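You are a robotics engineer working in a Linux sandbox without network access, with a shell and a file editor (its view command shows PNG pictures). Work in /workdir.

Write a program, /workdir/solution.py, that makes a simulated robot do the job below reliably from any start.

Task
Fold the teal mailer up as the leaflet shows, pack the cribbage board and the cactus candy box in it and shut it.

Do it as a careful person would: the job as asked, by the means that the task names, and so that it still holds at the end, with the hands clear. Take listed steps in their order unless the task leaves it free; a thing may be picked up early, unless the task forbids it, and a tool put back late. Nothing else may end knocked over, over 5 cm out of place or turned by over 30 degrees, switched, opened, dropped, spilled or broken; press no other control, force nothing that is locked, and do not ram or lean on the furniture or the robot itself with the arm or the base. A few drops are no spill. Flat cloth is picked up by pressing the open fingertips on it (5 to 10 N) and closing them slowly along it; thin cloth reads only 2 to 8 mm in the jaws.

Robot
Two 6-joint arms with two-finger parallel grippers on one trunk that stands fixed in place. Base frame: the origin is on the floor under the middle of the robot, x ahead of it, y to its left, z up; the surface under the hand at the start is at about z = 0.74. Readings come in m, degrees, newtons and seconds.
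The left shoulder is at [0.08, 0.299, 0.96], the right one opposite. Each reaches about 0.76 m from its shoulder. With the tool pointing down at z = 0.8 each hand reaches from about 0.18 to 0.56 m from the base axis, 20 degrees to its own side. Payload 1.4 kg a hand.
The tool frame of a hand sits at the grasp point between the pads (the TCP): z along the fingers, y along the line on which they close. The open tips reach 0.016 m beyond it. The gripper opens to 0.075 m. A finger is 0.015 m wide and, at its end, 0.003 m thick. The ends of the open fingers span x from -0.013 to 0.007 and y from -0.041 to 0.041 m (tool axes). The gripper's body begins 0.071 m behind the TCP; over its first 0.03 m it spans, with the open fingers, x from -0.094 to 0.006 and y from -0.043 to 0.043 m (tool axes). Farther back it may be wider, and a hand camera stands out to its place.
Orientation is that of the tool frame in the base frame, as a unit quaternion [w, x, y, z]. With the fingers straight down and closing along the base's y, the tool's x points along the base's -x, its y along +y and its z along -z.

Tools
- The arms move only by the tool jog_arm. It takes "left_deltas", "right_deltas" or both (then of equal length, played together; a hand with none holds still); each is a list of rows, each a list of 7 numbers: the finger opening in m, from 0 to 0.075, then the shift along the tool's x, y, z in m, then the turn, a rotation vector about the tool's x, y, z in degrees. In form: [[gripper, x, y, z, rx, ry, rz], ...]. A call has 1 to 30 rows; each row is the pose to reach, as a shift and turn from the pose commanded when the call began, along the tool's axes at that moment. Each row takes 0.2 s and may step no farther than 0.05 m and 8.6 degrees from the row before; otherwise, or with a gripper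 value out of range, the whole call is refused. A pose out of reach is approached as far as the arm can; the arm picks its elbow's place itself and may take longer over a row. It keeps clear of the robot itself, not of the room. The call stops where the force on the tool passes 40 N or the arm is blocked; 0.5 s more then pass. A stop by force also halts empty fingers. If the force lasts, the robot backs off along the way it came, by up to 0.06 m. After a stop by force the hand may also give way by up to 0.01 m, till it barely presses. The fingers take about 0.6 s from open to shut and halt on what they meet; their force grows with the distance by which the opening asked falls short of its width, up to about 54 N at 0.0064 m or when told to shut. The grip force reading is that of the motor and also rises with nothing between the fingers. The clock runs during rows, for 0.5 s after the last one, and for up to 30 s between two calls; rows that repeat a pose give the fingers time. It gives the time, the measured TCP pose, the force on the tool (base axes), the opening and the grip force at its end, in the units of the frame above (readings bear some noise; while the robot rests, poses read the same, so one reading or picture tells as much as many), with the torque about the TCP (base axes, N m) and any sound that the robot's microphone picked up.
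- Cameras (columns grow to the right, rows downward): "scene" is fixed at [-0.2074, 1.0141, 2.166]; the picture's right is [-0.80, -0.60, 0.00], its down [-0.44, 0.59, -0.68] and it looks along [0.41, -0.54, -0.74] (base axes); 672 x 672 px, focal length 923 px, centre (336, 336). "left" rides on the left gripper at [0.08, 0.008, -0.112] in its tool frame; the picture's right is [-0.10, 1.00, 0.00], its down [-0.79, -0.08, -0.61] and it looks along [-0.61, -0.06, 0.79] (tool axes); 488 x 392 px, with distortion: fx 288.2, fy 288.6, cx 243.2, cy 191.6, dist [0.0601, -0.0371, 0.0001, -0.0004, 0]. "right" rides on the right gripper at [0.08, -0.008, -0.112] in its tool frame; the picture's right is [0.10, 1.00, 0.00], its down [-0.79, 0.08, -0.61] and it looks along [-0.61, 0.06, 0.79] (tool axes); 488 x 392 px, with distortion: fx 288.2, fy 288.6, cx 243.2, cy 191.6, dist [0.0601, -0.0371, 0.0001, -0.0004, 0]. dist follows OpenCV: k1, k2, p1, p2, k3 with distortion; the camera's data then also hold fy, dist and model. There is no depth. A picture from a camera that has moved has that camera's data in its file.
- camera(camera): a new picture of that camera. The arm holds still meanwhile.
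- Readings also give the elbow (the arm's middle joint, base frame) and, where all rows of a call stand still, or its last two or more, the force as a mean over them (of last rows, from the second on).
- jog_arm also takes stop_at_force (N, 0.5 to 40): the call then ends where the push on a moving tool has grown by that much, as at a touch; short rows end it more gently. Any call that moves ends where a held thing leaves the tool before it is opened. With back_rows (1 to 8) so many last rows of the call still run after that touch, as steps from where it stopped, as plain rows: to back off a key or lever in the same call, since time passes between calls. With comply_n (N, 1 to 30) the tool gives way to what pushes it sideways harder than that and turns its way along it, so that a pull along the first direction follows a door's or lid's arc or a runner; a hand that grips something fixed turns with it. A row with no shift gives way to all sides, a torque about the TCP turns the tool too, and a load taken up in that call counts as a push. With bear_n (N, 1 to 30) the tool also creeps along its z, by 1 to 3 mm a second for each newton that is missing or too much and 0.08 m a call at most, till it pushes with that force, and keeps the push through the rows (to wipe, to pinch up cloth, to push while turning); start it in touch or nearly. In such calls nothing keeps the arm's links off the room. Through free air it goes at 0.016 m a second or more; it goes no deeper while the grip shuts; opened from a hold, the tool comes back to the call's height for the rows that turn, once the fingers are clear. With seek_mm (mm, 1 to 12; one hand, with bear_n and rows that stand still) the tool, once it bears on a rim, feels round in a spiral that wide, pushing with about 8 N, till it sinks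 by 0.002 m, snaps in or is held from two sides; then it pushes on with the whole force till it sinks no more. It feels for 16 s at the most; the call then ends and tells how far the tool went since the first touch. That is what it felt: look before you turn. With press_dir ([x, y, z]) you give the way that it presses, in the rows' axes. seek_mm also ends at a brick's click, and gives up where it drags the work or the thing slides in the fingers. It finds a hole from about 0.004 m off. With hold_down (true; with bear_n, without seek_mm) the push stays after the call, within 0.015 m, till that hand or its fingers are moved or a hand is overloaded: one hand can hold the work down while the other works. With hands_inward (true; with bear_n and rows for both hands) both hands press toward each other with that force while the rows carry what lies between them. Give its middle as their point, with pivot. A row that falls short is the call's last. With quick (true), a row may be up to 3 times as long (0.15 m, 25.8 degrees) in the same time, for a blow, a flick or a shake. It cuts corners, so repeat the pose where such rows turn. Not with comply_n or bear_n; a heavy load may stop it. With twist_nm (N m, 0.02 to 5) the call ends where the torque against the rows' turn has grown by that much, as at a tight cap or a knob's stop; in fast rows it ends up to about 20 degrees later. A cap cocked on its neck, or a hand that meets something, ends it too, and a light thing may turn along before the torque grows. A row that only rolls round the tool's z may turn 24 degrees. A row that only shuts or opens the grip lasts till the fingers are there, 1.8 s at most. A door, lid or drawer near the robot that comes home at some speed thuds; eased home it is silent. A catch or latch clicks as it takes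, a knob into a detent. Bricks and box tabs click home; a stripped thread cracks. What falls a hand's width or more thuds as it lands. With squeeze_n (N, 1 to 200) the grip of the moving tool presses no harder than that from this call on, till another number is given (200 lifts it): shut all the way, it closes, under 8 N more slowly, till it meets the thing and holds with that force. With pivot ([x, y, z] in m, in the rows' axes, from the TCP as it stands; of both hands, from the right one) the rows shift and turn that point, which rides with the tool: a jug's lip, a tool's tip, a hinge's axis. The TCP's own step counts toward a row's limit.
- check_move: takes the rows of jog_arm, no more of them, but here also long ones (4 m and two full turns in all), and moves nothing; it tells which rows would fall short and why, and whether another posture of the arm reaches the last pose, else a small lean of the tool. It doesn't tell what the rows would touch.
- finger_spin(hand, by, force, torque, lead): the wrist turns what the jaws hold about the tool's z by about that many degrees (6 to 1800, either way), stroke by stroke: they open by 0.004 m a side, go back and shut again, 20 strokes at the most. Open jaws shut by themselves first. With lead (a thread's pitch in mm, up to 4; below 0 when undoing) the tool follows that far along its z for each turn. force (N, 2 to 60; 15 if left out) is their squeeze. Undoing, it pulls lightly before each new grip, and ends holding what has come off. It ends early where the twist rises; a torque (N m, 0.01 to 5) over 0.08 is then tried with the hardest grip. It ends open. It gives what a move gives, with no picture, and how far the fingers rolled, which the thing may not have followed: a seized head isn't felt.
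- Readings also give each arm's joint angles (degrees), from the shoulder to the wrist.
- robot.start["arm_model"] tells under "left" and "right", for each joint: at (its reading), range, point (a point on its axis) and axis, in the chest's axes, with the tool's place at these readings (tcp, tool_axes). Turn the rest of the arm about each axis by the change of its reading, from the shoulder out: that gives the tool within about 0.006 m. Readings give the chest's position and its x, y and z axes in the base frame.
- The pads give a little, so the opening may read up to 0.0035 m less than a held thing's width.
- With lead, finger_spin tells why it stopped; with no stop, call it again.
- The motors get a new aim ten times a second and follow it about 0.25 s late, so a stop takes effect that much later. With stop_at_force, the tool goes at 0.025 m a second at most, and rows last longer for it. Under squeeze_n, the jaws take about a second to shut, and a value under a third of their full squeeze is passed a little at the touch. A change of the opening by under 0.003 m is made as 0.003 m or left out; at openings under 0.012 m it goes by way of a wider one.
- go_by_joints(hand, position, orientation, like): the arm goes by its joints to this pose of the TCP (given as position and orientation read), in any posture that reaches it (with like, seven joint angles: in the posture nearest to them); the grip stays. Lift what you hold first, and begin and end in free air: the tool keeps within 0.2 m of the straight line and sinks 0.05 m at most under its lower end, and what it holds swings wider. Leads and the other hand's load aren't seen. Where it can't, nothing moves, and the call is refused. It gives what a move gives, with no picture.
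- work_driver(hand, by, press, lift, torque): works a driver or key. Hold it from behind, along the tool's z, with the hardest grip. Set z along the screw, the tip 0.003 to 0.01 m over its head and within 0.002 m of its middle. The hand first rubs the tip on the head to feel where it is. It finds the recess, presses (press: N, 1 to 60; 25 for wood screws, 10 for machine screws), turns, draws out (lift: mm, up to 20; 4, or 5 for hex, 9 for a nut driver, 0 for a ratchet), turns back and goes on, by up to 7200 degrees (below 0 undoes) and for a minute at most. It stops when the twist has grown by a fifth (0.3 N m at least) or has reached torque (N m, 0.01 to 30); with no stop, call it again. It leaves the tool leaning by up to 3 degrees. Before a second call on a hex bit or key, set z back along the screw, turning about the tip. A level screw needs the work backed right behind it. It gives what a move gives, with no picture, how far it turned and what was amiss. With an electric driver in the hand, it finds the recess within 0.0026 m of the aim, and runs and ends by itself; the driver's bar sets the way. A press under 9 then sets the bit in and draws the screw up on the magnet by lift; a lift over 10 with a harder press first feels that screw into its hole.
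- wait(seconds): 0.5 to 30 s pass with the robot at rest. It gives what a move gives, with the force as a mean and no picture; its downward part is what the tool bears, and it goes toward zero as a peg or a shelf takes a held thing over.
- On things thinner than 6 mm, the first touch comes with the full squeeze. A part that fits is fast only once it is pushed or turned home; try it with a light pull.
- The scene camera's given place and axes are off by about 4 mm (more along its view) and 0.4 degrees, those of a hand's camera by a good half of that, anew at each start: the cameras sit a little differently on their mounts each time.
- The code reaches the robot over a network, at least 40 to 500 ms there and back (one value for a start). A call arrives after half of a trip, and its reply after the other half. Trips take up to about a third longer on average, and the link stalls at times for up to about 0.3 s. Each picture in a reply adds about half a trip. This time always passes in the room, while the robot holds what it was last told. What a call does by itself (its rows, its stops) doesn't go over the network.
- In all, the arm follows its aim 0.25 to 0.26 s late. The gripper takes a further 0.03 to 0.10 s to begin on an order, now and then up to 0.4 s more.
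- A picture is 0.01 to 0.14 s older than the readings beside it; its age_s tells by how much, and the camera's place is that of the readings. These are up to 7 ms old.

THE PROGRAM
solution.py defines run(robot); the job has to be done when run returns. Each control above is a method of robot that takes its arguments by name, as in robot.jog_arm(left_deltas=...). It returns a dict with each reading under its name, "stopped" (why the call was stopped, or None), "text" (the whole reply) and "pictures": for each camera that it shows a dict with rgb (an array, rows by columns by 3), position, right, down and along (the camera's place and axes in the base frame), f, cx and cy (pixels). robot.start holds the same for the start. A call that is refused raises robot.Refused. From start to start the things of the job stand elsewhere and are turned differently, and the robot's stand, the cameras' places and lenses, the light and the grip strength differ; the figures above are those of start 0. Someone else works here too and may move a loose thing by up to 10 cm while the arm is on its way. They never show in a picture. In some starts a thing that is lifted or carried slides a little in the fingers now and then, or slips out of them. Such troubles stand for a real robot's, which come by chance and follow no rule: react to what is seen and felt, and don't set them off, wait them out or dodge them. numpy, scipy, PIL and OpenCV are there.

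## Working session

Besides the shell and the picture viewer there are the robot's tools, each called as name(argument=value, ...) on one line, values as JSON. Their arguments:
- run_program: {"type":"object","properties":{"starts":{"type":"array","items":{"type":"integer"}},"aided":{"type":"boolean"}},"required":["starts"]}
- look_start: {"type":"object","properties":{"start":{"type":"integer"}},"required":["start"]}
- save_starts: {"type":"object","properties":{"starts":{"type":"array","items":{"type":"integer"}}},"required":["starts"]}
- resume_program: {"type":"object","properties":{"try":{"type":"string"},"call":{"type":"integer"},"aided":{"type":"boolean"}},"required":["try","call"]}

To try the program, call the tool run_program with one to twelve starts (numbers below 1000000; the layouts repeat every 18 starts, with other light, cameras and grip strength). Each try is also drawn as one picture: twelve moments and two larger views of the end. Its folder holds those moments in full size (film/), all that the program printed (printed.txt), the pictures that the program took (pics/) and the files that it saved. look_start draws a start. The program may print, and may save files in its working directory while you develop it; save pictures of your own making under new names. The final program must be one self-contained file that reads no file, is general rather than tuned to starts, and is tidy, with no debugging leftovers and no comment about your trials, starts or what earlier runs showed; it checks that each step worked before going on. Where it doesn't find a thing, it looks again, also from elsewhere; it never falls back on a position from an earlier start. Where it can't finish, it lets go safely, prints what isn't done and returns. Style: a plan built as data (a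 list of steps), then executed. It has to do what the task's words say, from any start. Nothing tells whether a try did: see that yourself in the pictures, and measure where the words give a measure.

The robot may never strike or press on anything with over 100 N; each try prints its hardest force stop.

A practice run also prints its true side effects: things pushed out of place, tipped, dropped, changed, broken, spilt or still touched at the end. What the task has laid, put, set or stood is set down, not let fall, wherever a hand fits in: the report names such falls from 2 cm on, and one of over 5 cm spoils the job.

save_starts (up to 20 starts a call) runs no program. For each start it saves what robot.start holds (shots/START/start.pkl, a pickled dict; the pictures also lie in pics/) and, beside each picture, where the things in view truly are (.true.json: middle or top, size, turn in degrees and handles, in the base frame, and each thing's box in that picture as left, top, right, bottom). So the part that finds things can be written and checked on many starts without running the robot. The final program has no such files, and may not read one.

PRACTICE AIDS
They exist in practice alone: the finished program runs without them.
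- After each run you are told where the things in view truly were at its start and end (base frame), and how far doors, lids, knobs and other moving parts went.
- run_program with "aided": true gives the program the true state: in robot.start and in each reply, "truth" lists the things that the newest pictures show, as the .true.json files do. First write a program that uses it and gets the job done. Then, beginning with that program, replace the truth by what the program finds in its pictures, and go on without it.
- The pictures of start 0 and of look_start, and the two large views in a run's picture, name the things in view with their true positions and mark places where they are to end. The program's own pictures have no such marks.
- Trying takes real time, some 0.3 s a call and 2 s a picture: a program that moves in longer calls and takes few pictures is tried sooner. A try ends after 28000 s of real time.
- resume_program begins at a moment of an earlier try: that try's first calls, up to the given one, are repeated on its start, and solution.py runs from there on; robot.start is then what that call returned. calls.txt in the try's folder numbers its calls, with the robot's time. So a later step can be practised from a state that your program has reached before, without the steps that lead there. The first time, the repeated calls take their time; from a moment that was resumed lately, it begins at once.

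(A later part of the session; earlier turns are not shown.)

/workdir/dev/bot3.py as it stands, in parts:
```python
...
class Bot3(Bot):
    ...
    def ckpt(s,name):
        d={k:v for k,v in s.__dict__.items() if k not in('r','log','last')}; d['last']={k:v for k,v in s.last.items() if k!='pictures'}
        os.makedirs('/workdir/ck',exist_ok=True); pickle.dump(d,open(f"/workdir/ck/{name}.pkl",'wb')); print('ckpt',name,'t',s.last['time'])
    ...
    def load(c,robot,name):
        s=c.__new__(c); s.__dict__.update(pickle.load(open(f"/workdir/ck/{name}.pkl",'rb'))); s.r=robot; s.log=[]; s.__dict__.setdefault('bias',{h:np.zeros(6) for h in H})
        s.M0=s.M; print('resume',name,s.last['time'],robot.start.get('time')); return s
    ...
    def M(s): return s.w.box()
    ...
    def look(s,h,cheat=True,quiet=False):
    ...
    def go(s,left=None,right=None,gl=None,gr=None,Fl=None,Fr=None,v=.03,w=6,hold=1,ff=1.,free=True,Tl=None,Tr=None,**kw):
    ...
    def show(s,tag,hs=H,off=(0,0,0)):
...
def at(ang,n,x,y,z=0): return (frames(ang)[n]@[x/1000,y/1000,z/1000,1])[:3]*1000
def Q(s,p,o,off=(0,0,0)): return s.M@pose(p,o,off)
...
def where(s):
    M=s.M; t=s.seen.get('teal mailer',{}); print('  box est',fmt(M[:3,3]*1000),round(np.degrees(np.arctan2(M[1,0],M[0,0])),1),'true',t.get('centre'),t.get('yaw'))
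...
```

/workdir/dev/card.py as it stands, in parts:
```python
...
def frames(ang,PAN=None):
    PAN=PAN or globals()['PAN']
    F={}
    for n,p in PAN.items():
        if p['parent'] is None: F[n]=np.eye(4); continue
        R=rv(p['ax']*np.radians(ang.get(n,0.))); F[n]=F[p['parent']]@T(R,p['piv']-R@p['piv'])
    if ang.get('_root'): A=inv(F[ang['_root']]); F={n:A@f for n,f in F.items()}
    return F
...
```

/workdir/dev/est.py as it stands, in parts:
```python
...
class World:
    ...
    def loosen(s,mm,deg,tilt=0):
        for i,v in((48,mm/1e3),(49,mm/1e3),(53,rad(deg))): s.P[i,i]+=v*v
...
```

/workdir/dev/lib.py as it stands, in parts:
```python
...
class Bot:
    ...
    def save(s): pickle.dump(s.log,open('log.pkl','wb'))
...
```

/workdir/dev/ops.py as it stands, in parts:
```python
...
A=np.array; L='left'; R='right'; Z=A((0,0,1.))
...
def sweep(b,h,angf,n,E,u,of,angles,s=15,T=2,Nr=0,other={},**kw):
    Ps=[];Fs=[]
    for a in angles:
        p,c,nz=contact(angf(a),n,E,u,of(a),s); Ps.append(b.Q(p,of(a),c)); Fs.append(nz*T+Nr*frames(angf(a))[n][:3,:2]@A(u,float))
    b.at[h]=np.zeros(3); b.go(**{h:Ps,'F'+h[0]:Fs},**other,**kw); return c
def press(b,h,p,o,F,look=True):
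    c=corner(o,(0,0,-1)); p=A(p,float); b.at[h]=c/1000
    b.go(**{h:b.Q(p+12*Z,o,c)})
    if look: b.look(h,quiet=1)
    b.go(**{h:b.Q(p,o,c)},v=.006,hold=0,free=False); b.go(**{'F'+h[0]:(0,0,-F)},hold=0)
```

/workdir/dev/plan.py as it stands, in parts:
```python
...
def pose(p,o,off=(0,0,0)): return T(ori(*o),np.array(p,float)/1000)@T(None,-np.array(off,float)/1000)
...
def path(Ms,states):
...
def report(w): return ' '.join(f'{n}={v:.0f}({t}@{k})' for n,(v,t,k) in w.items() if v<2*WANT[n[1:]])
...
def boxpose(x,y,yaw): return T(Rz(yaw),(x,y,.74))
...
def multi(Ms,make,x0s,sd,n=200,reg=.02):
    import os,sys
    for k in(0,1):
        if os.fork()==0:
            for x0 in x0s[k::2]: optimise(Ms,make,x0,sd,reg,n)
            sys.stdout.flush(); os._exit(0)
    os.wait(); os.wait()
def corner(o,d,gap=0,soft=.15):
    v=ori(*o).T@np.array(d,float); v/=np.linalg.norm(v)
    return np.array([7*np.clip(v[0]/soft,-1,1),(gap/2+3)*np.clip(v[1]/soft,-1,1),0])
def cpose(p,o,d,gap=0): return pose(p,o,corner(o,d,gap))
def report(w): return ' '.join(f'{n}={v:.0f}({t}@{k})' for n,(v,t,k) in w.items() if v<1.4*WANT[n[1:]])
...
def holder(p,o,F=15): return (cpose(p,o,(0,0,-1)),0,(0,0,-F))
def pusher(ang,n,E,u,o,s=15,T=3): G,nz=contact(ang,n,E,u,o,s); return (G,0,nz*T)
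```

```bash
cd /workdir && cat > solution.py <<'E'
import sys; sys.path.insert(0,'/workdir/dev')
from ops import *
@guarded
def run(robot):
    b=Bot3.load(robot,'c'); Q=b.Q; oR=(284,19,-7); oL=(160,-19,-4)
    b.go(left=Q((-20,-120,85),oL),right=Q((130,30,70),oR),gl=0)
    press(b,R,(99,31,3),oR,20)
    angf=lambda a:dict(fw=a); sw=lambda an,T=3:sweep(b,L,angf,'fw',(-22,-114.6),(0,1),lambda a:oL,an,T=T,v=.015)
    sw([45],0)
    for top,wait in((125,0),(125,30),(145,0),(160,0),(178,0)):
        sw(np.linspace(b.ang['fw'],top,8)); b.show(f'top{top}',[L])
        if wait: robot.wait(seconds=wait); b.go(Fl=b.M[:3,:3].T@b.F[L]); b.show('held',[L])
        sw(np.linspace(top,.6*(top-16)-14,8),0); b.show('rest',[])
    b.last=robot.wait(seconds=30); b.show('later',[])
    b.cam('scene'); b.save()
E
```

```text
(no output)
```

resume_program(try="035_start11", call=76, aided=true)

```text
start 11: the program ran to its end; ended at 210 s after 20 calls; force stops 0; side effects: prize box right side is still touched; picture: runs/038_start11/film.png
truly, at the start (base frame, m): teal mailer middle [0.408, 0.015, 0.741], turned -99.0 degrees; cribbage board middle [0.529, 0.264, 0.748], turned 51.0 degrees; teal mailer inside top [0.412, 0.014, 0.743], turned -99.0 degrees; cactus candy box middle [0.23, -0.163, 0.749], turned 91.0 degrees; teal mailer right front ear middle [0.31, -0.079, 0.741], turned to -0.0 degrees (shut 90.0, open 0.0); teal mailer right outer wall middle [0.389, -0.104, 0.741], turned to -0.0 degrees (shut 90.0, open 0.0); teal mailer right wall top middle [0.383, -0.138, 0.741], turned to -0.0 degrees (shut 90.0, open 0.0); teal mailer right inner wall middle [0.378, -0.172, 0.741], turned to -0.0 degrees (shut 90.0, open 0.0); teal mailer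 front wall middle [0.326, 0.028, 0.741], turned to 0.0 degrees (shut 90.0, open 0.0); teal mailer right back ear middle [0.471, -0.104, 0.741], turned to 0.0 degrees (shut 90.0, open 0.0); teal mailer back wall middle [0.49, 0.001, 0.741], turned to -0.0 degrees (shut 90.0, open 0.0); teal mailer left front ear middle [0.344, 0.134, 0.741], turned to -0.0 degrees (shut 90.0, open 0.0); teal mailer right lid wing middle [0.554, -0.11, 0.741], turned to 0.0 degrees (shut 90.0, open 0.0); teal mailer left outer wall middle [0.427, 0.133, 0.741], turned to -0.0 degrees (shut 90.0, open 0.0); teal mailer lid middle [0.57, -0.011, 0.741], turned to -0.0 degrees (shut 90.0, open 0.0); teal mailer left back ear middle [0.505, 0.108, 0.741], turned to 0.0 degrees (shut 90.0, open 0.0)
truly, at the end (base frame, m): teal mailer middle [0.392, 0.068, 0.742], turned -69.0 degrees; cribbage board middle [0.511, 0.287, 0.748], turned 23.0 degrees; teal mailer inside top [0.396, 0.069, 0.743], turned -69.0 degrees; cactus candy box middle [0.23, -0.163, 0.749], turned 91.0 degrees; teal mailer front wall middle [0.34, 0.048, 0.773], turned to 81.0 degrees (shut 90.0, open 0.0); teal mailer right outer wall middle [0.435, -0.045, 0.741], turned to 0.3 degrees (shut 90.0, open 0.0); teal mailer right back ear middle [0.507, -0.004, 0.742], turned to 1.3 degrees (shut 90.0, open 0.0); teal mailer right wall top middle [0.447, -0.077, 0.741], turned to 0.1 degrees (shut 90.0, open 0.0); teal mailer right front ear middle [0.377, -0.053, 0.771], turned to -0.9 degrees (shut 90.0, open 0.0); teal mailer right inner wall middle [0.459, -0.109, 0.742], turned to -0.1 degrees (shut 90.0, open 0.0); teal mailer left front ear middle [0.301, 0.148, 0.772], turned to -0.9 degrees (shut 90.0,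 open 0.0); teal mailer back wall middle [0.47, 0.097, 0.742], turned to 0.0 degrees (shut 90.0, open 0.0); teal mailer right lid wing middle [0.581, 0.032, 0.742], turned to 1.0 degrees (shut 90.0, open 0.0); teal mailer left outer wall middle [0.35, 0.18, 0.742], turned to -0.0 degrees (shut 90.0, open 0.0); teal mailer lid middle [0.546, 0.126, 0.742], turned to 0.1 degrees (shut 90.0, open 0.0); teal mailer left wall top middle [0.337, 0.213, 0.743], turned to 0.2 degrees (shut 90.0, open 0.0)
truly, parts that move: teal mailer right front ear turns from 90 (shut) to 0 (open) degrees: -0 at the start, -7.9 to 0.2 on the way, -0.9 at the end; teal mailer right outer wall turns from 90 (shut) to 0 (open) degrees: -0 at the start, -0 to 0.3 on the way, 0.3 at the end; teal mailer right wall top turns from 90 (shut) to 0 (open) degrees: -0 at the start, -0 to 0.1 on the way, 0.1 at the end; teal mailer right inner wall turns from 90 (shut) to 0 (open) degrees: -0 at the start, -0.1 to -0 on the way, -0.1 at the end; teal mailer front wall turns from 90 (shut) to 0 (open) degrees: 0 at the start, 0 to 141.5 on the way, 81 at the end; teal mailer right back ear turns from 90 (shut) to 0 (open) degrees: 0 at the start, 0 to 1.4 on the way, 1.3 at the end; teal mailer back wall turns from 90 (shut) to 0 (open) degrees: -0 at the start, -0 to 0.1 on the way, 0 at the end; teal mailer left front ear turns from 90 (shut) to 0 (open) degrees: -0 at the start, -7.2 to -0 on the way, -0.9 at the end
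resume c 110.1 110.6
top125 |l[-12.6 -28.5 42.9] e[4.1 1.9 -0.3] F[-2 -3 2] |M[-2 2 1] -2 t0 fw=119 rbe=1 rlw=1
rest |M[-2 2 2] -2 t0 fw=63 rbe=1 rlw=1
top125 |l[-12.6 -27.8 45.5] e[4.1 2.6 2.3] F[-1 -2 2] |M[-1 3 1] -2 t0 fw=118 rbe=1 rlw=1
held |l[-13.0 -26.1 45.2] e[3.7 4.3 2.0] F[-0 -3 2] |M[-2 4 1] -3 t0 fw=119 rbe=1 rlw=1
rest |M[-2 4 2] -3 t0 fw=70 rbe=1 rlw=1
top145 |l[-15.1 -21.3 32.1] e[1.6 -3.1 0.3] F[-2 -2 3] |M[-2 5 1] -3 t0 fw=133 rbe=1 rlw=1
rest |M[-2 5 2] -3 t0 fw=74 rbe=1 rlw=1
top160 |l[-14.3 -17.8 30.0] e[2.4 -5.7 9.2] F[-3 -4 9] |M[-3 5 1] -3 t0 fw=138 lfe=-3 rbe=1 rfe=-4 rlw=1
rest |M[-3 5 2] -3 t0 fw=78 lfe=-1 rbe=1 rfe=-1 rlw=1
top178 |l[-14.4 -16.6 27.2] e[0.4 -13.4 20.0] F[-5 -5 18] |M[-3 5 1] -3 t0 fw=142 lfe=-7 rbe=1 rfe=-8 rlw=1
rest |M[-3 5 2] -3 t0 fw=81 lfe=-1 rbe=1 rfe=-1 rlw=1
later |M[-3 5 2] -3 t0 fw=81 lfe=-1 rbe=1 rfe=-1 rlw=1
```

```bash
cd /workdir
cat > solution.py <<'E'
import sys; sys.path.insert(0,'/workdir/dev')
from ops import *
@guarded
def run(robot):
    b=Bot3.load(robot,'c'); Q=b.Q; oR=(284,19,-7); oL=(160,-19,-4)
    b.go(left=Q((-20,-120,85),oL),right=Q((130,30,70),oR),gl=0)
    press(b,R,(95,31,3),oR,20)
    angf=lambda a:dict(fw=a); sw=lambda an,T=3:sweep(b,L,angf,'fw',(-22,-114.6),(0,1),lambda a:oL,an,T=T,v=.015)
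    sw([45],0)
    for top,wait in((155,3),(155,10),(155,30),(155,120)):
        sw(np.linspace(b.ang['fw'],top,8),4); b.show(f'top{top}',[L])
        for k in range(0,wait,30): b.last=robot.wait(seconds=min(30,wait))
        b.show(f'held{wait}',[L])
        sw(np.linspace(140,.6*(top-16)-14,8),0); b.show('rest',[])
    b.go(left=Q((-20,-120,85),oL),Fl=(0,0,0),right=Q((105,31,40),oR),Fr=(0,0,0)); b.w.loosen(5,3); b.look(L); b.look(R); b.where()
    b.cam('scene'); b.ckpt('d')
E
```

```text
(no output)
```

resume_program(try="035_start11", call=76, aided=true)

```text
start 11: the program ran to its end; ended at 314 s after 25 calls; force stops 0; side effects: none; picture: runs/039_start11/film.png
truly, at the start (base frame, m): teal mailer middle [0.408, 0.015, 0.741], turned -99.0 degrees; cribbage board middle [0.529, 0.264, 0.748], turned 51.0 degrees; teal mailer inside top [0.412, 0.014, 0.743], turned -99.0 degrees; cactus candy box middle [0.23, -0.163, 0.749], turned 91.0 degrees; teal mailer right front ear middle [0.31, -0.079, 0.741], turned to -0.0 degrees (shut 90.0, open 0.0); teal mailer right outer wall middle [0.389, -0.104, 0.741], turned to -0.0 degrees (shut 90.0, open 0.0); teal mailer right wall top middle [0.383, -0.138, 0.741], turned to -0.0 degrees (shut 90.0, open 0.0); teal mailer right inner wall middle [0.378, -0.172, 0.741], turned to -0.0 degrees (shut 90.0, open 0.0); teal mailer front wall middle [0.326, 0.028, 0.741], turned to 0.0 degrees (shut 90.0, open 0.0); teal mailer right back ear middle [0.471, -0.104, 0.741], turned to 0.0 degrees (shut 90.0, open 0.0); teal mailer back wall middle [0.49, 0.001, 0.741], turned to -0.0 degrees (shut 90.0, open 0.0); teal mailer left front ear middle [0.344, 0.134, 0.741], turned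 to -0.0 degrees (shut 90.0, open 0.0); teal mailer right lid wing middle [0.554, -0.11, 0.741], turned to 0.0 degrees (shut 90.0, open 0.0); teal mailer left outer wall middle [0.427, 0.133, 0.741], turned to -0.0 degrees (shut 90.0, open 0.0); teal mailer lid middle [0.57, -0.011, 0.741], turned to -0.0 degrees (shut 90.0, open 0.0); teal mailer left back ear middle [0.505, 0.108, 0.741], turned to 0.0 degrees (shut 90.0, open 0.0)
truly, at the end (base frame, m): teal mailer middle [0.391, 0.064, 0.742], turned -70.0 degrees; cribbage board middle [0.511, 0.287, 0.748], turned 23.0 degrees; teal mailer inside top [0.395, 0.066, 0.743], turned -70.0 degrees; cactus candy box middle [0.23, -0.163, 0.749], turned 91.0 degrees; teal mailer right outer wall middle [0.431, -0.049, 0.742], turned to 0.0 degrees (shut 90.0, open 0.0); teal mailer right back ear middle [0.504, -0.01, 0.742], turned to 1.2 degrees (shut 90.0, open 0.0); teal mailer right wall top middle [0.443, -0.082, 0.742], turned to 0.1 degrees (shut 90.0, open 0.0); teal mailer right front ear middle [0.367, -0.058, 0.769], turned to -0.8 degrees (shut 90.0, open 0.0); teal mailer front wall middle [0.331, 0.043, 0.77], turned to 67.6 degrees (shut 90.0, open 0.0); teal mailer right inner wall middle [0.454, -0.114, 0.742], turned to -0.1 degrees (shut 90.0, open 0.0); teal mailer back wall middle [0.469, 0.092, 0.742], turned to -0.0 degrees (shut 90.0, open 0.0); teal mailer right lid wing middle [0.579, 0.025, 0.742], turned to 1.2 degrees (shut 90.0, open 0.0); teal mailer lid middle [0.546, 0.119, 0.742], turned to 0.0 degrees (shut 90.0, open 0.0); teal mailer left outer wall middle [0.351, 0.177, 0.742], turned to -0.0 degrees (shut 90.0, open 0.0); teal mailer left wall top middle [0.339, 0.21, 0.742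], turned to 0.2 degrees (shut 90.0, open 0.0); teal mailer left back ear middle [0.432, 0.193, 0.742], turned to 0.3 degrees (shut 90.0, open 0.0)
truly, parts that move: teal mailer right front ear turns from 90 (shut) to 0 (open) degrees: -0 at the start, -9.3 to 0.2 on the way, -0.8 at the end; teal mailer right outer wall turns from 90 (shut) to 0 (open) degrees: -0 at the start, -0 to 0.4 on the way, 0 at the end; teal mailer right wall top turns from 90 (shut) to 0 (open) degrees: -0 at the start, -0 to 0.2 on the way, 0.1 at the end; teal mailer right inner wall turns from 90 (shut) to 0 (open) degrees: -0 at the start, -0.1 to -0 on the way, -0.1 at the end; teal mailer front wall turns from 90 (shut) to 0 (open) degrees: 0 at the start, 0 to 141 on the way, 67.6 at the end; teal mailer right back ear turns from 90 (shut) to 0 (open) degrees: 0 at the start, 0 to 1.4 on the way, 1.2 at the end; teal mailer back wall turns from 90 (shut) to 0 (open) degrees: -0 at the start, -0 to 0.1 on the way, -0 at the end; teal mailer left front ear turns from 90 (shut) to 0 (open) degrees: -0 at the start, -9.3 to -0 on the way, -0.8 at the end
resume c 110.1 110.6
top155 |l[-13.9 -17.1 30.4] e[2.8 -3.3 5.8] F[-3 -3 7] |M[-3 5 1] -4 t0 fw=138 lfe=-3 rbe=1 rfe=-4 rlw=1
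held3 |l[-13.9 -16.8 29.8] e[2.8 -2.9 5.2] F[-2 -3 7] |M[-3 5 1] -4 t0 fw=139 lfe=-6 rbe=1 rfe=-6 rlw=1
rest |M[-3 5 2] -4 t0 fw=79 lfe=-1 rbe=1 rfe=-1 rlw=1
top155 |l[-15.2 -11.7 34.2] e[1.5 2.1 9.5] F[-2 -4 8] |M[-3 5 1] -4 t0 fw=139 lfe=-4 rbe=1 rfe=-5 rlw=1
held10 |l[-15.2 -10.9 33.3] e[1.5 2.9 8.6] F[-2 -3 6] |M[-2 6 1] -4 t0 fw=140 lfe=-7 rbe=1 rfe=-7 rlw=1
rest |M[-2 6 2] -4 t0 fw=83 lfe=-1 rbe=1 rfe=-1 rlw=1
top155 |l[-15.7 -16.0 30.3] e[1.0 -2.2 5.7] F[-3 -2 9] |M[-2 6 1] -4 t0 fw=138 lfe=-4 rbe=1 rfe=-4 rlw=1
held30 |l[-15.9 -14.6 29.0] e[0.8 -0.8 4.3] F[-3 -3 9] |M[-2 6 1] -4 t0 fw=141 lfe=-9 rbe=1 rfe=-9 rlw=1
rest |M[-2 6 2] -4 t0 fw=84 lfe=-1 rbe=1 rfe=-1 rlw=1
top155 |l[-17.0 -8.0 24.7] e[-0.3 5.8 0.1] F[-1 -0 1] |M[-2 6 2] -4 t0 fw=84 lfe=-1 rbe=1 rfe=-1 rlw=1
held120 |l[-16.2 -6.6 23.2] e[0.4 7.3 -1.4] F[0 0 1] |M[-2 6 2] -4 t0 fw=84 lfe=-1 rbe=1 rfe=-1 rlw=1
rest |M[-2 6 2] -4 t0 fw=67 lfe=-1 rbe=1 rfe=-1 rlw=1
  look15 l 103/106 chi3 [8.5 -4.4 0.1] 
  look16 r 228/323 chi3 [-1.3 -2.1 -0.4] 
  box est [393.6 63.9 739.9] -70.7 true [0.391, 0.064, 0.742] -70.0
ckpt d t 312.7
```

```bash
cd /workdir
cat >> dev/ops.py <<'E'
def touch_edge(b,h,p,u,o,c,N,gap=0):
    Q=b.Q; p=A(p,float); u=A(u,float); b.at[h]=A(c)/1000; k=h[0]; mv=lambda P,**kw:b.go(**{h:Q(P,o,c)},**kw)
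    mv(p-6*u+14*Z,**{'g'+k:gap}); b.look(h,quiet=1); mv(p-6*u+4*Z,v=.01)
    mv(p-6*u-Z,v=.005,hold=0,**{'F'+k:-2*Z}); mv(p+2*u-Z,v=.004,**{'F'+k:(N+1)*u-2*Z})
E
cat > solution.py <<'E'
import sys; sys.path.insert(0,'/workdir/dev')
from ops import *
@guarded
def run(robot):
    b=Bot3.load(robot,'a'); Q=b.Q; oR=(284,19,-7)
    b.go(left=Q((-20,-120,45),(180,0,0)),right=Q((130,30,50),oR),gl=0)
    press(b,R,(92,28,3),oR,20); u=A((0,1.,0))
    for gap,N,ly in((0,2.5,-10),(0,4,-10),(.075,2.5,-4),(.075,4,-4),(0,3,-18)):
        o=(180,0,ly); c=A((0,-37.5 if gap else 2.5,0)); print('gap',gap,N,ly)
        touch_edge(b,L,(-25,-114.6,0),u,o,c,N,gap); b.show('touch',[L],c)
        for an in((3,6),(12,19)):
            b.go(left=[Q(at(dict(fw=a),'fw',-25,-114.6)+2*u,o,c) for a in an],Fl=N*u,v=.005); b.show(f'a{an[-1]}',[L],c)
        b.go(left=Q((-25,-125,20),o,c),Fl=(0,0,0))
    b.go(right=Q((100,28,40),oR),Fr=(0,0,0))
E
```

```text
(no output)
```

resume_program(try="018_start11", call=13, aided=true)

```text
start 11: the program ran to its end; ended at 48 s after 27 calls; force stops 0; side effects: prize box is still touched; prize box front is still touched; prize box right side is still touched; picture: runs/040_start11/film.png
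truly, at the start (base frame, m): teal mailer middle [0.408, 0.015, 0.741], turned -99.0 degrees; cribbage board middle [0.529, 0.264, 0.748], turned 51.0 degrees; teal mailer inside top [0.412, 0.014, 0.743], turned -99.0 degrees; cactus candy box middle [0.23, -0.163, 0.749], turned 91.0 degrees; teal mailer right front ear middle [0.31, -0.079, 0.741], turned to -0.0 degrees (shut 90.0, open 0.0); teal mailer right outer wall middle [0.389, -0.104, 0.741], turned to -0.0 degrees (shut 90.0, open 0.0); teal mailer right wall top middle [0.383, -0.138, 0.741], turned to -0.0 degrees (shut 90.0, open 0.0); teal mailer right inner wall middle [0.378, -0.172, 0.741], turned to -0.0 degrees (shut 90.0, open 0.0); teal mailer front wall middle [0.326, 0.028, 0.741], turned to 0.0 degrees (shut 90.0, open 0.0); teal mailer right back ear middle [0.471, -0.104, 0.741], turned to 0.0 degrees (shut 90.0, open 0.0); teal mailer back wall middle [0.49, 0.001, 0.741], turned to -0.0 degrees (shut 90.0, open 0.0); teal mailer left front ear middle [0.344, 0.134, 0.741], turned to -0.0 degrees (shut 90.0, open 0.0); teal mailer right lid wing middle [0.554, -0.11, 0.741], turned to 0.0 degrees (shut 90.0, open 0.0); teal mailer left outer wall middle [0.427, 0.133, 0.741], turned to -0.0 degrees (shut 90.0, open 0.0); teal mailer lid middle [0.57, -0.011, 0.741], turned to -0.0 degrees (shut 90.0, open 0.0); teal mailer left back ear middle [0.505, 0.108, 0.741], turned to 0.0 degrees (shut 90.0, open 0.0)
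truly, at the end (base frame, m): teal mailer middle [0.377, 0.063, 0.743], turned -70.0 degrees; cribbage board middle [0.511, 0.287, 0.748], turned 23.0 degrees; teal mailer inside top [0.38, 0.064, 0.745], turned -70.0 degrees; cactus candy box middle [0.23, -0.163, 0.749], turned 91.0 degrees; teal mailer front wall middle [0.299, 0.034, 0.744], turned to 1.2 degrees (shut 90.0, open 0.0); teal mailer right outer wall middle [0.418, -0.05, 0.741], turned to 1.4 degrees (shut 90.0, open 0.0); teal mailer right back ear middle [0.49, -0.01, 0.742], turned to 1.4 degrees (shut 90.0, open 0.0); teal mailer right wall top middle [0.43, -0.082, 0.742], turned to 0.5 degrees (shut 90.0, open 0.0); teal mailer left front ear middle [0.263, 0.135, 0.747], turned to 0.1 degrees (shut 90.0, open 0.0); teal mailer back wall middle [0.455, 0.092, 0.743], turned to 0.0 degrees (shut 90.0, open 0.0); teal mailer right inner wall middle [0.442, -0.114, 0.742], turned to -0.0 degrees (shut 90.0, open 0.0); teal mailer right front ear middle [0.338, -0.066, 0.742], turned to 1.3 degrees (shut 90.0, open 0.0); teal mailer right lid wing middle [0.565, 0.026, 0.742], turned to 1.3 degrees (shut 90.0, open 0.0); teal mailer left outer wall middle [0.335, 0.175, 0.746], turned to -0.1 degrees (shut 90.0, open 0.0); teal mailer lid middle [0.531, 0.12, 0.743], turned to -0.1 degrees (shut 90.0, open 0.0); teal mailer left back ear middle [0.416, 0.192, 0.746], turned to 0.1 degrees (shut 90.0, open 0.0)
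truly, parts that move: teal mailer right front ear turns from 90 (shut) to 0 (open) degrees: -0 at the start, -0 to 1.3 on the way, 1.3 at the end; teal mailer right outer wall turns from 90 (shut) to 0 (open) degrees: -0 at the start, -0 to 1.6 on the way, 1.4 at the end; teal mailer right wall top turns from 90 (shut) to 0 (open) degrees: -0 at the start, -0 to 0.5 on the way, 0.5 at the end; teal mailer right inner wall turns from 90 (shut) to 0 (open) degrees: -0 at the start, -0 to -0 on the way, -0 at the end; teal mailer front wall turns from 90 (shut) to 0 (open) degrees: 0 at the start, 0 to 2.6 on the way, 1.2 at the end; teal mailer right back ear turns from 90 (shut) to 0 (open) degrees: 0 at the start, 0 to 1.6 on the way, 1.4 at the end; teal mailer back wall turns from 90 (shut) to 0 (open) degrees: -0 at the start, -0 to 0.1 on the way, 0 at the end; teal mailer left front ear turns from 90 (shut) to 0 (open) degrees: -0 at the start, -0 to 0.1 on the way, 0.1 at the end
resume a 15.6 16.0
gap 0 2.5 -10
touch |l[-24.9 -111.4 0.6] e[0.1 1.2 1.6] F[-1 -3 3] 
a6 |l[-26.4 -106.0 6.2] e[-1.4 6.4 -0.4] F[1 -1 -2] fw=1 rbe=1 rfe=1 rlw=1
a19 |l[-24.1 -102.5 22.0] e[0.9 7.1 1.4] F[-0 -0 -0] fw=1 rbe=1 rfe=1 rlw=1
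gap 0 4 -10
touch |l[-23.3 -106.6 0.7] e[1.7 6.0 1.7] F[-2 -3 2] |M[-1 5 2] -2 t0 fw=1 rbe=1 rfe=1 rlw=1
a6 |l[-25.4 -104.8 5.2] e[-0.4 7.6 -1.4] F[-1 -2 -1] |M[-1 6 4] -3 t2 fw=3 rbe=2 rfe=1 rlw=1 row=2
a19 |l[-17.6 -92.0 25.7] e[7.4 17.7 5.1] F[-0 1 -1] |M[-2 8 2] -4 t0 fw=1 rbe=1 rfe=1 rlw=1
gap 0.075 2.5 -4
  look10 l 33/228 chi7 [0.0 0.0 0.0] BAD
touch |l[-24.7 -112.7 0.3] e[0.3 -0.1 1.3] F[-1 -2 3] g75.0/0 |M[-2 8 2] -4 t0 fw=1 rbe=1 rfe=1 rlw=1
   warn hands=8(aa)
a6 |l[-24.2 -106.0 4.1] e[0.8 6.4 -2.5] F[1 -1 -1] g75.0/0 |M[-2 8 3] -4 t1 fw=1 rbe=1 rfe=1 rlw=1 row=1
   warn hands=-0(aa)
ABORT
```

```bash
cd /workdir
cat > /tmp/e.py <<'E'
import sys; sys.path.insert(0,'/workdir/dev')
from plan import *
Ms=[boxpose(.40,.05,-60),boxpose(.35,.05,-60)]
S=[(6,3,'e'),(25,14,'e'),(42,24,'e'),(56,30,195),(68,22,150),(80,9,103),(110,0,103),(140,-20,103)]
def make(x):
    out=[]
    for k,(b,l,y) in enumerate(S):
        ang=dict(fw=84,bw=b,l=l); t=min(1,k/4); o=A(x[:3])*(1-t)+A(x[3:6])*t
        if y=='e': P=pusher(ang,'tf',(-72.6,224),(1,0),o,22,.5)
        else: n='l' if y>114 else 'bw'; nz=frames(ang)[n][:3,2]; P=(cpose(at(ang,n,x[6],y),o,nz),0,nz*3)
        hs=dict(left=P)
        if b<100: hs['right']=holder((x[10],-30,3),x[7:10])
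        out.append((ang,hs))
    return out
multi(Ms,make,[[270,-40,5,270,-42,14,-55,0,30,-5,68],[250,-35,5,260,-42,14,-55,300,30,-5,68]],[15,6,6,15,6,6,8,25,8,8,4],n=130)
def G(x): return [(dict(fw=88),dict(right=(pose((x[3],-52,28+0*a),(x[0],x[1]+a,0)),g,(0,0,0)),left=(pose((-58,226,4),(270,-40,5)),0,(0,0,0)))) for a,g in((0,30),(10,30))]
for az in(0,180): print(report(path(Ms,G([az,0,0,35]))[1]))
E
time OMP_NUM_THREADS=1 python3 /tmp/e.py
```

```text
[283, -52, 1, 281, -34, 20, -70, -28, 31, 1, 75] 17.0 lcard=-1(f-0/tf@2) rcard=7(f+2/rfe@0) rarm=0(rlw@5)
[290, -57, -18, 262, -51, 16, -71, 273, 22, -13, 74] 7.23 lcard=2(f-0/tf@2) rcard=10(f-2/rlw@5) rarm=18(l@5)
lcard=15(f+0/tf@0)
rcard=15(f-1/fw@1) lcard=15(f+0/tf@0)
real	0m28.562s
user	0m53.649s
sys	0m2.005s
```

```bash
cd /workdir; ls; ls dev runs | head -100; wc -l dev/*.py; cat solution.py
```

```text
ck
dev
pics
runs
shots
solution.py
start0
dev:
__pycache__
bot2.py
bot3.py
card.py
crop.py
est.py
hand.py
kin.py
lib.py
mont.py
ops.py
plan.py
tips.py
vis0.py

runs:
002_start0
003_start0
004_start11
005_start11
006_start14
007_start11
008_start11
009_start11
010_start11
011_start11
012_start11
013_start11
014_start11
015_start11
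016_start11
017_start11
018_start11
019_start11
020_start11
021_start11
022_start11
023_start11
024_start11
025_start11
026_start11
027_start11
028_start11
029_start11
030_start11
031_start11
032_start11
033_start11
034_start11
035_start11
036_start11
037_start11
038_start11
039_start11
040_start11
   78 dev/bot2.py
  148 dev/bot3.py
  102 dev/card.py
    8 dev/crop.py
  151 dev/est.py
   23 dev/hand.py
   57 dev/kin.py
   68 dev/lib.py
   20 dev/mont.py
   60 dev/ops.py
  113 dev/plan.py
   24 dev/tips.py
   17 dev/vis0.py
  869 total
import sys; sys.path.insert(0,'/workdir/dev')
from ops import *
@guarded
def run(robot):
    b=Bot3.load(robot,'a'); Q=b.Q; oR=(284,19,-7)
    b.go(left=Q((-20,-120,45),(180,0,0)),right=Q((130,30,50),oR),gl=0)
    press(b,R,(92,28,3),oR,20); u=A((0,1.,0))
    for gap,N,ly in((0,2.5,-10),(0,4,-10),(.075,2.5,-4),(.075,4,-4),(0,3,-18)):
        o=(180,0,ly); c=A((0,-37.5 if gap else 2.5,0)); print('gap',gap,N,ly)
        touch_edge(b,L,(-25,-114.6,0),u,o,c,N,gap); b.show('touch',[L],c)
        for an in((3,6),(12,19)):
            b.go(left=[Q(at(dict(fw=a),'fw',-25,-114.6)+2*u,o,c) for a in an],Fl=N*u,v=.005); b.show(f'a{an[-1]}',[L],c)
        b.go(left=Q((-25,-125,20),o,c),Fl=(0,0,0))
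    b.go(right=Q((100,28,40),oR),Fr=(0,0,0))
```

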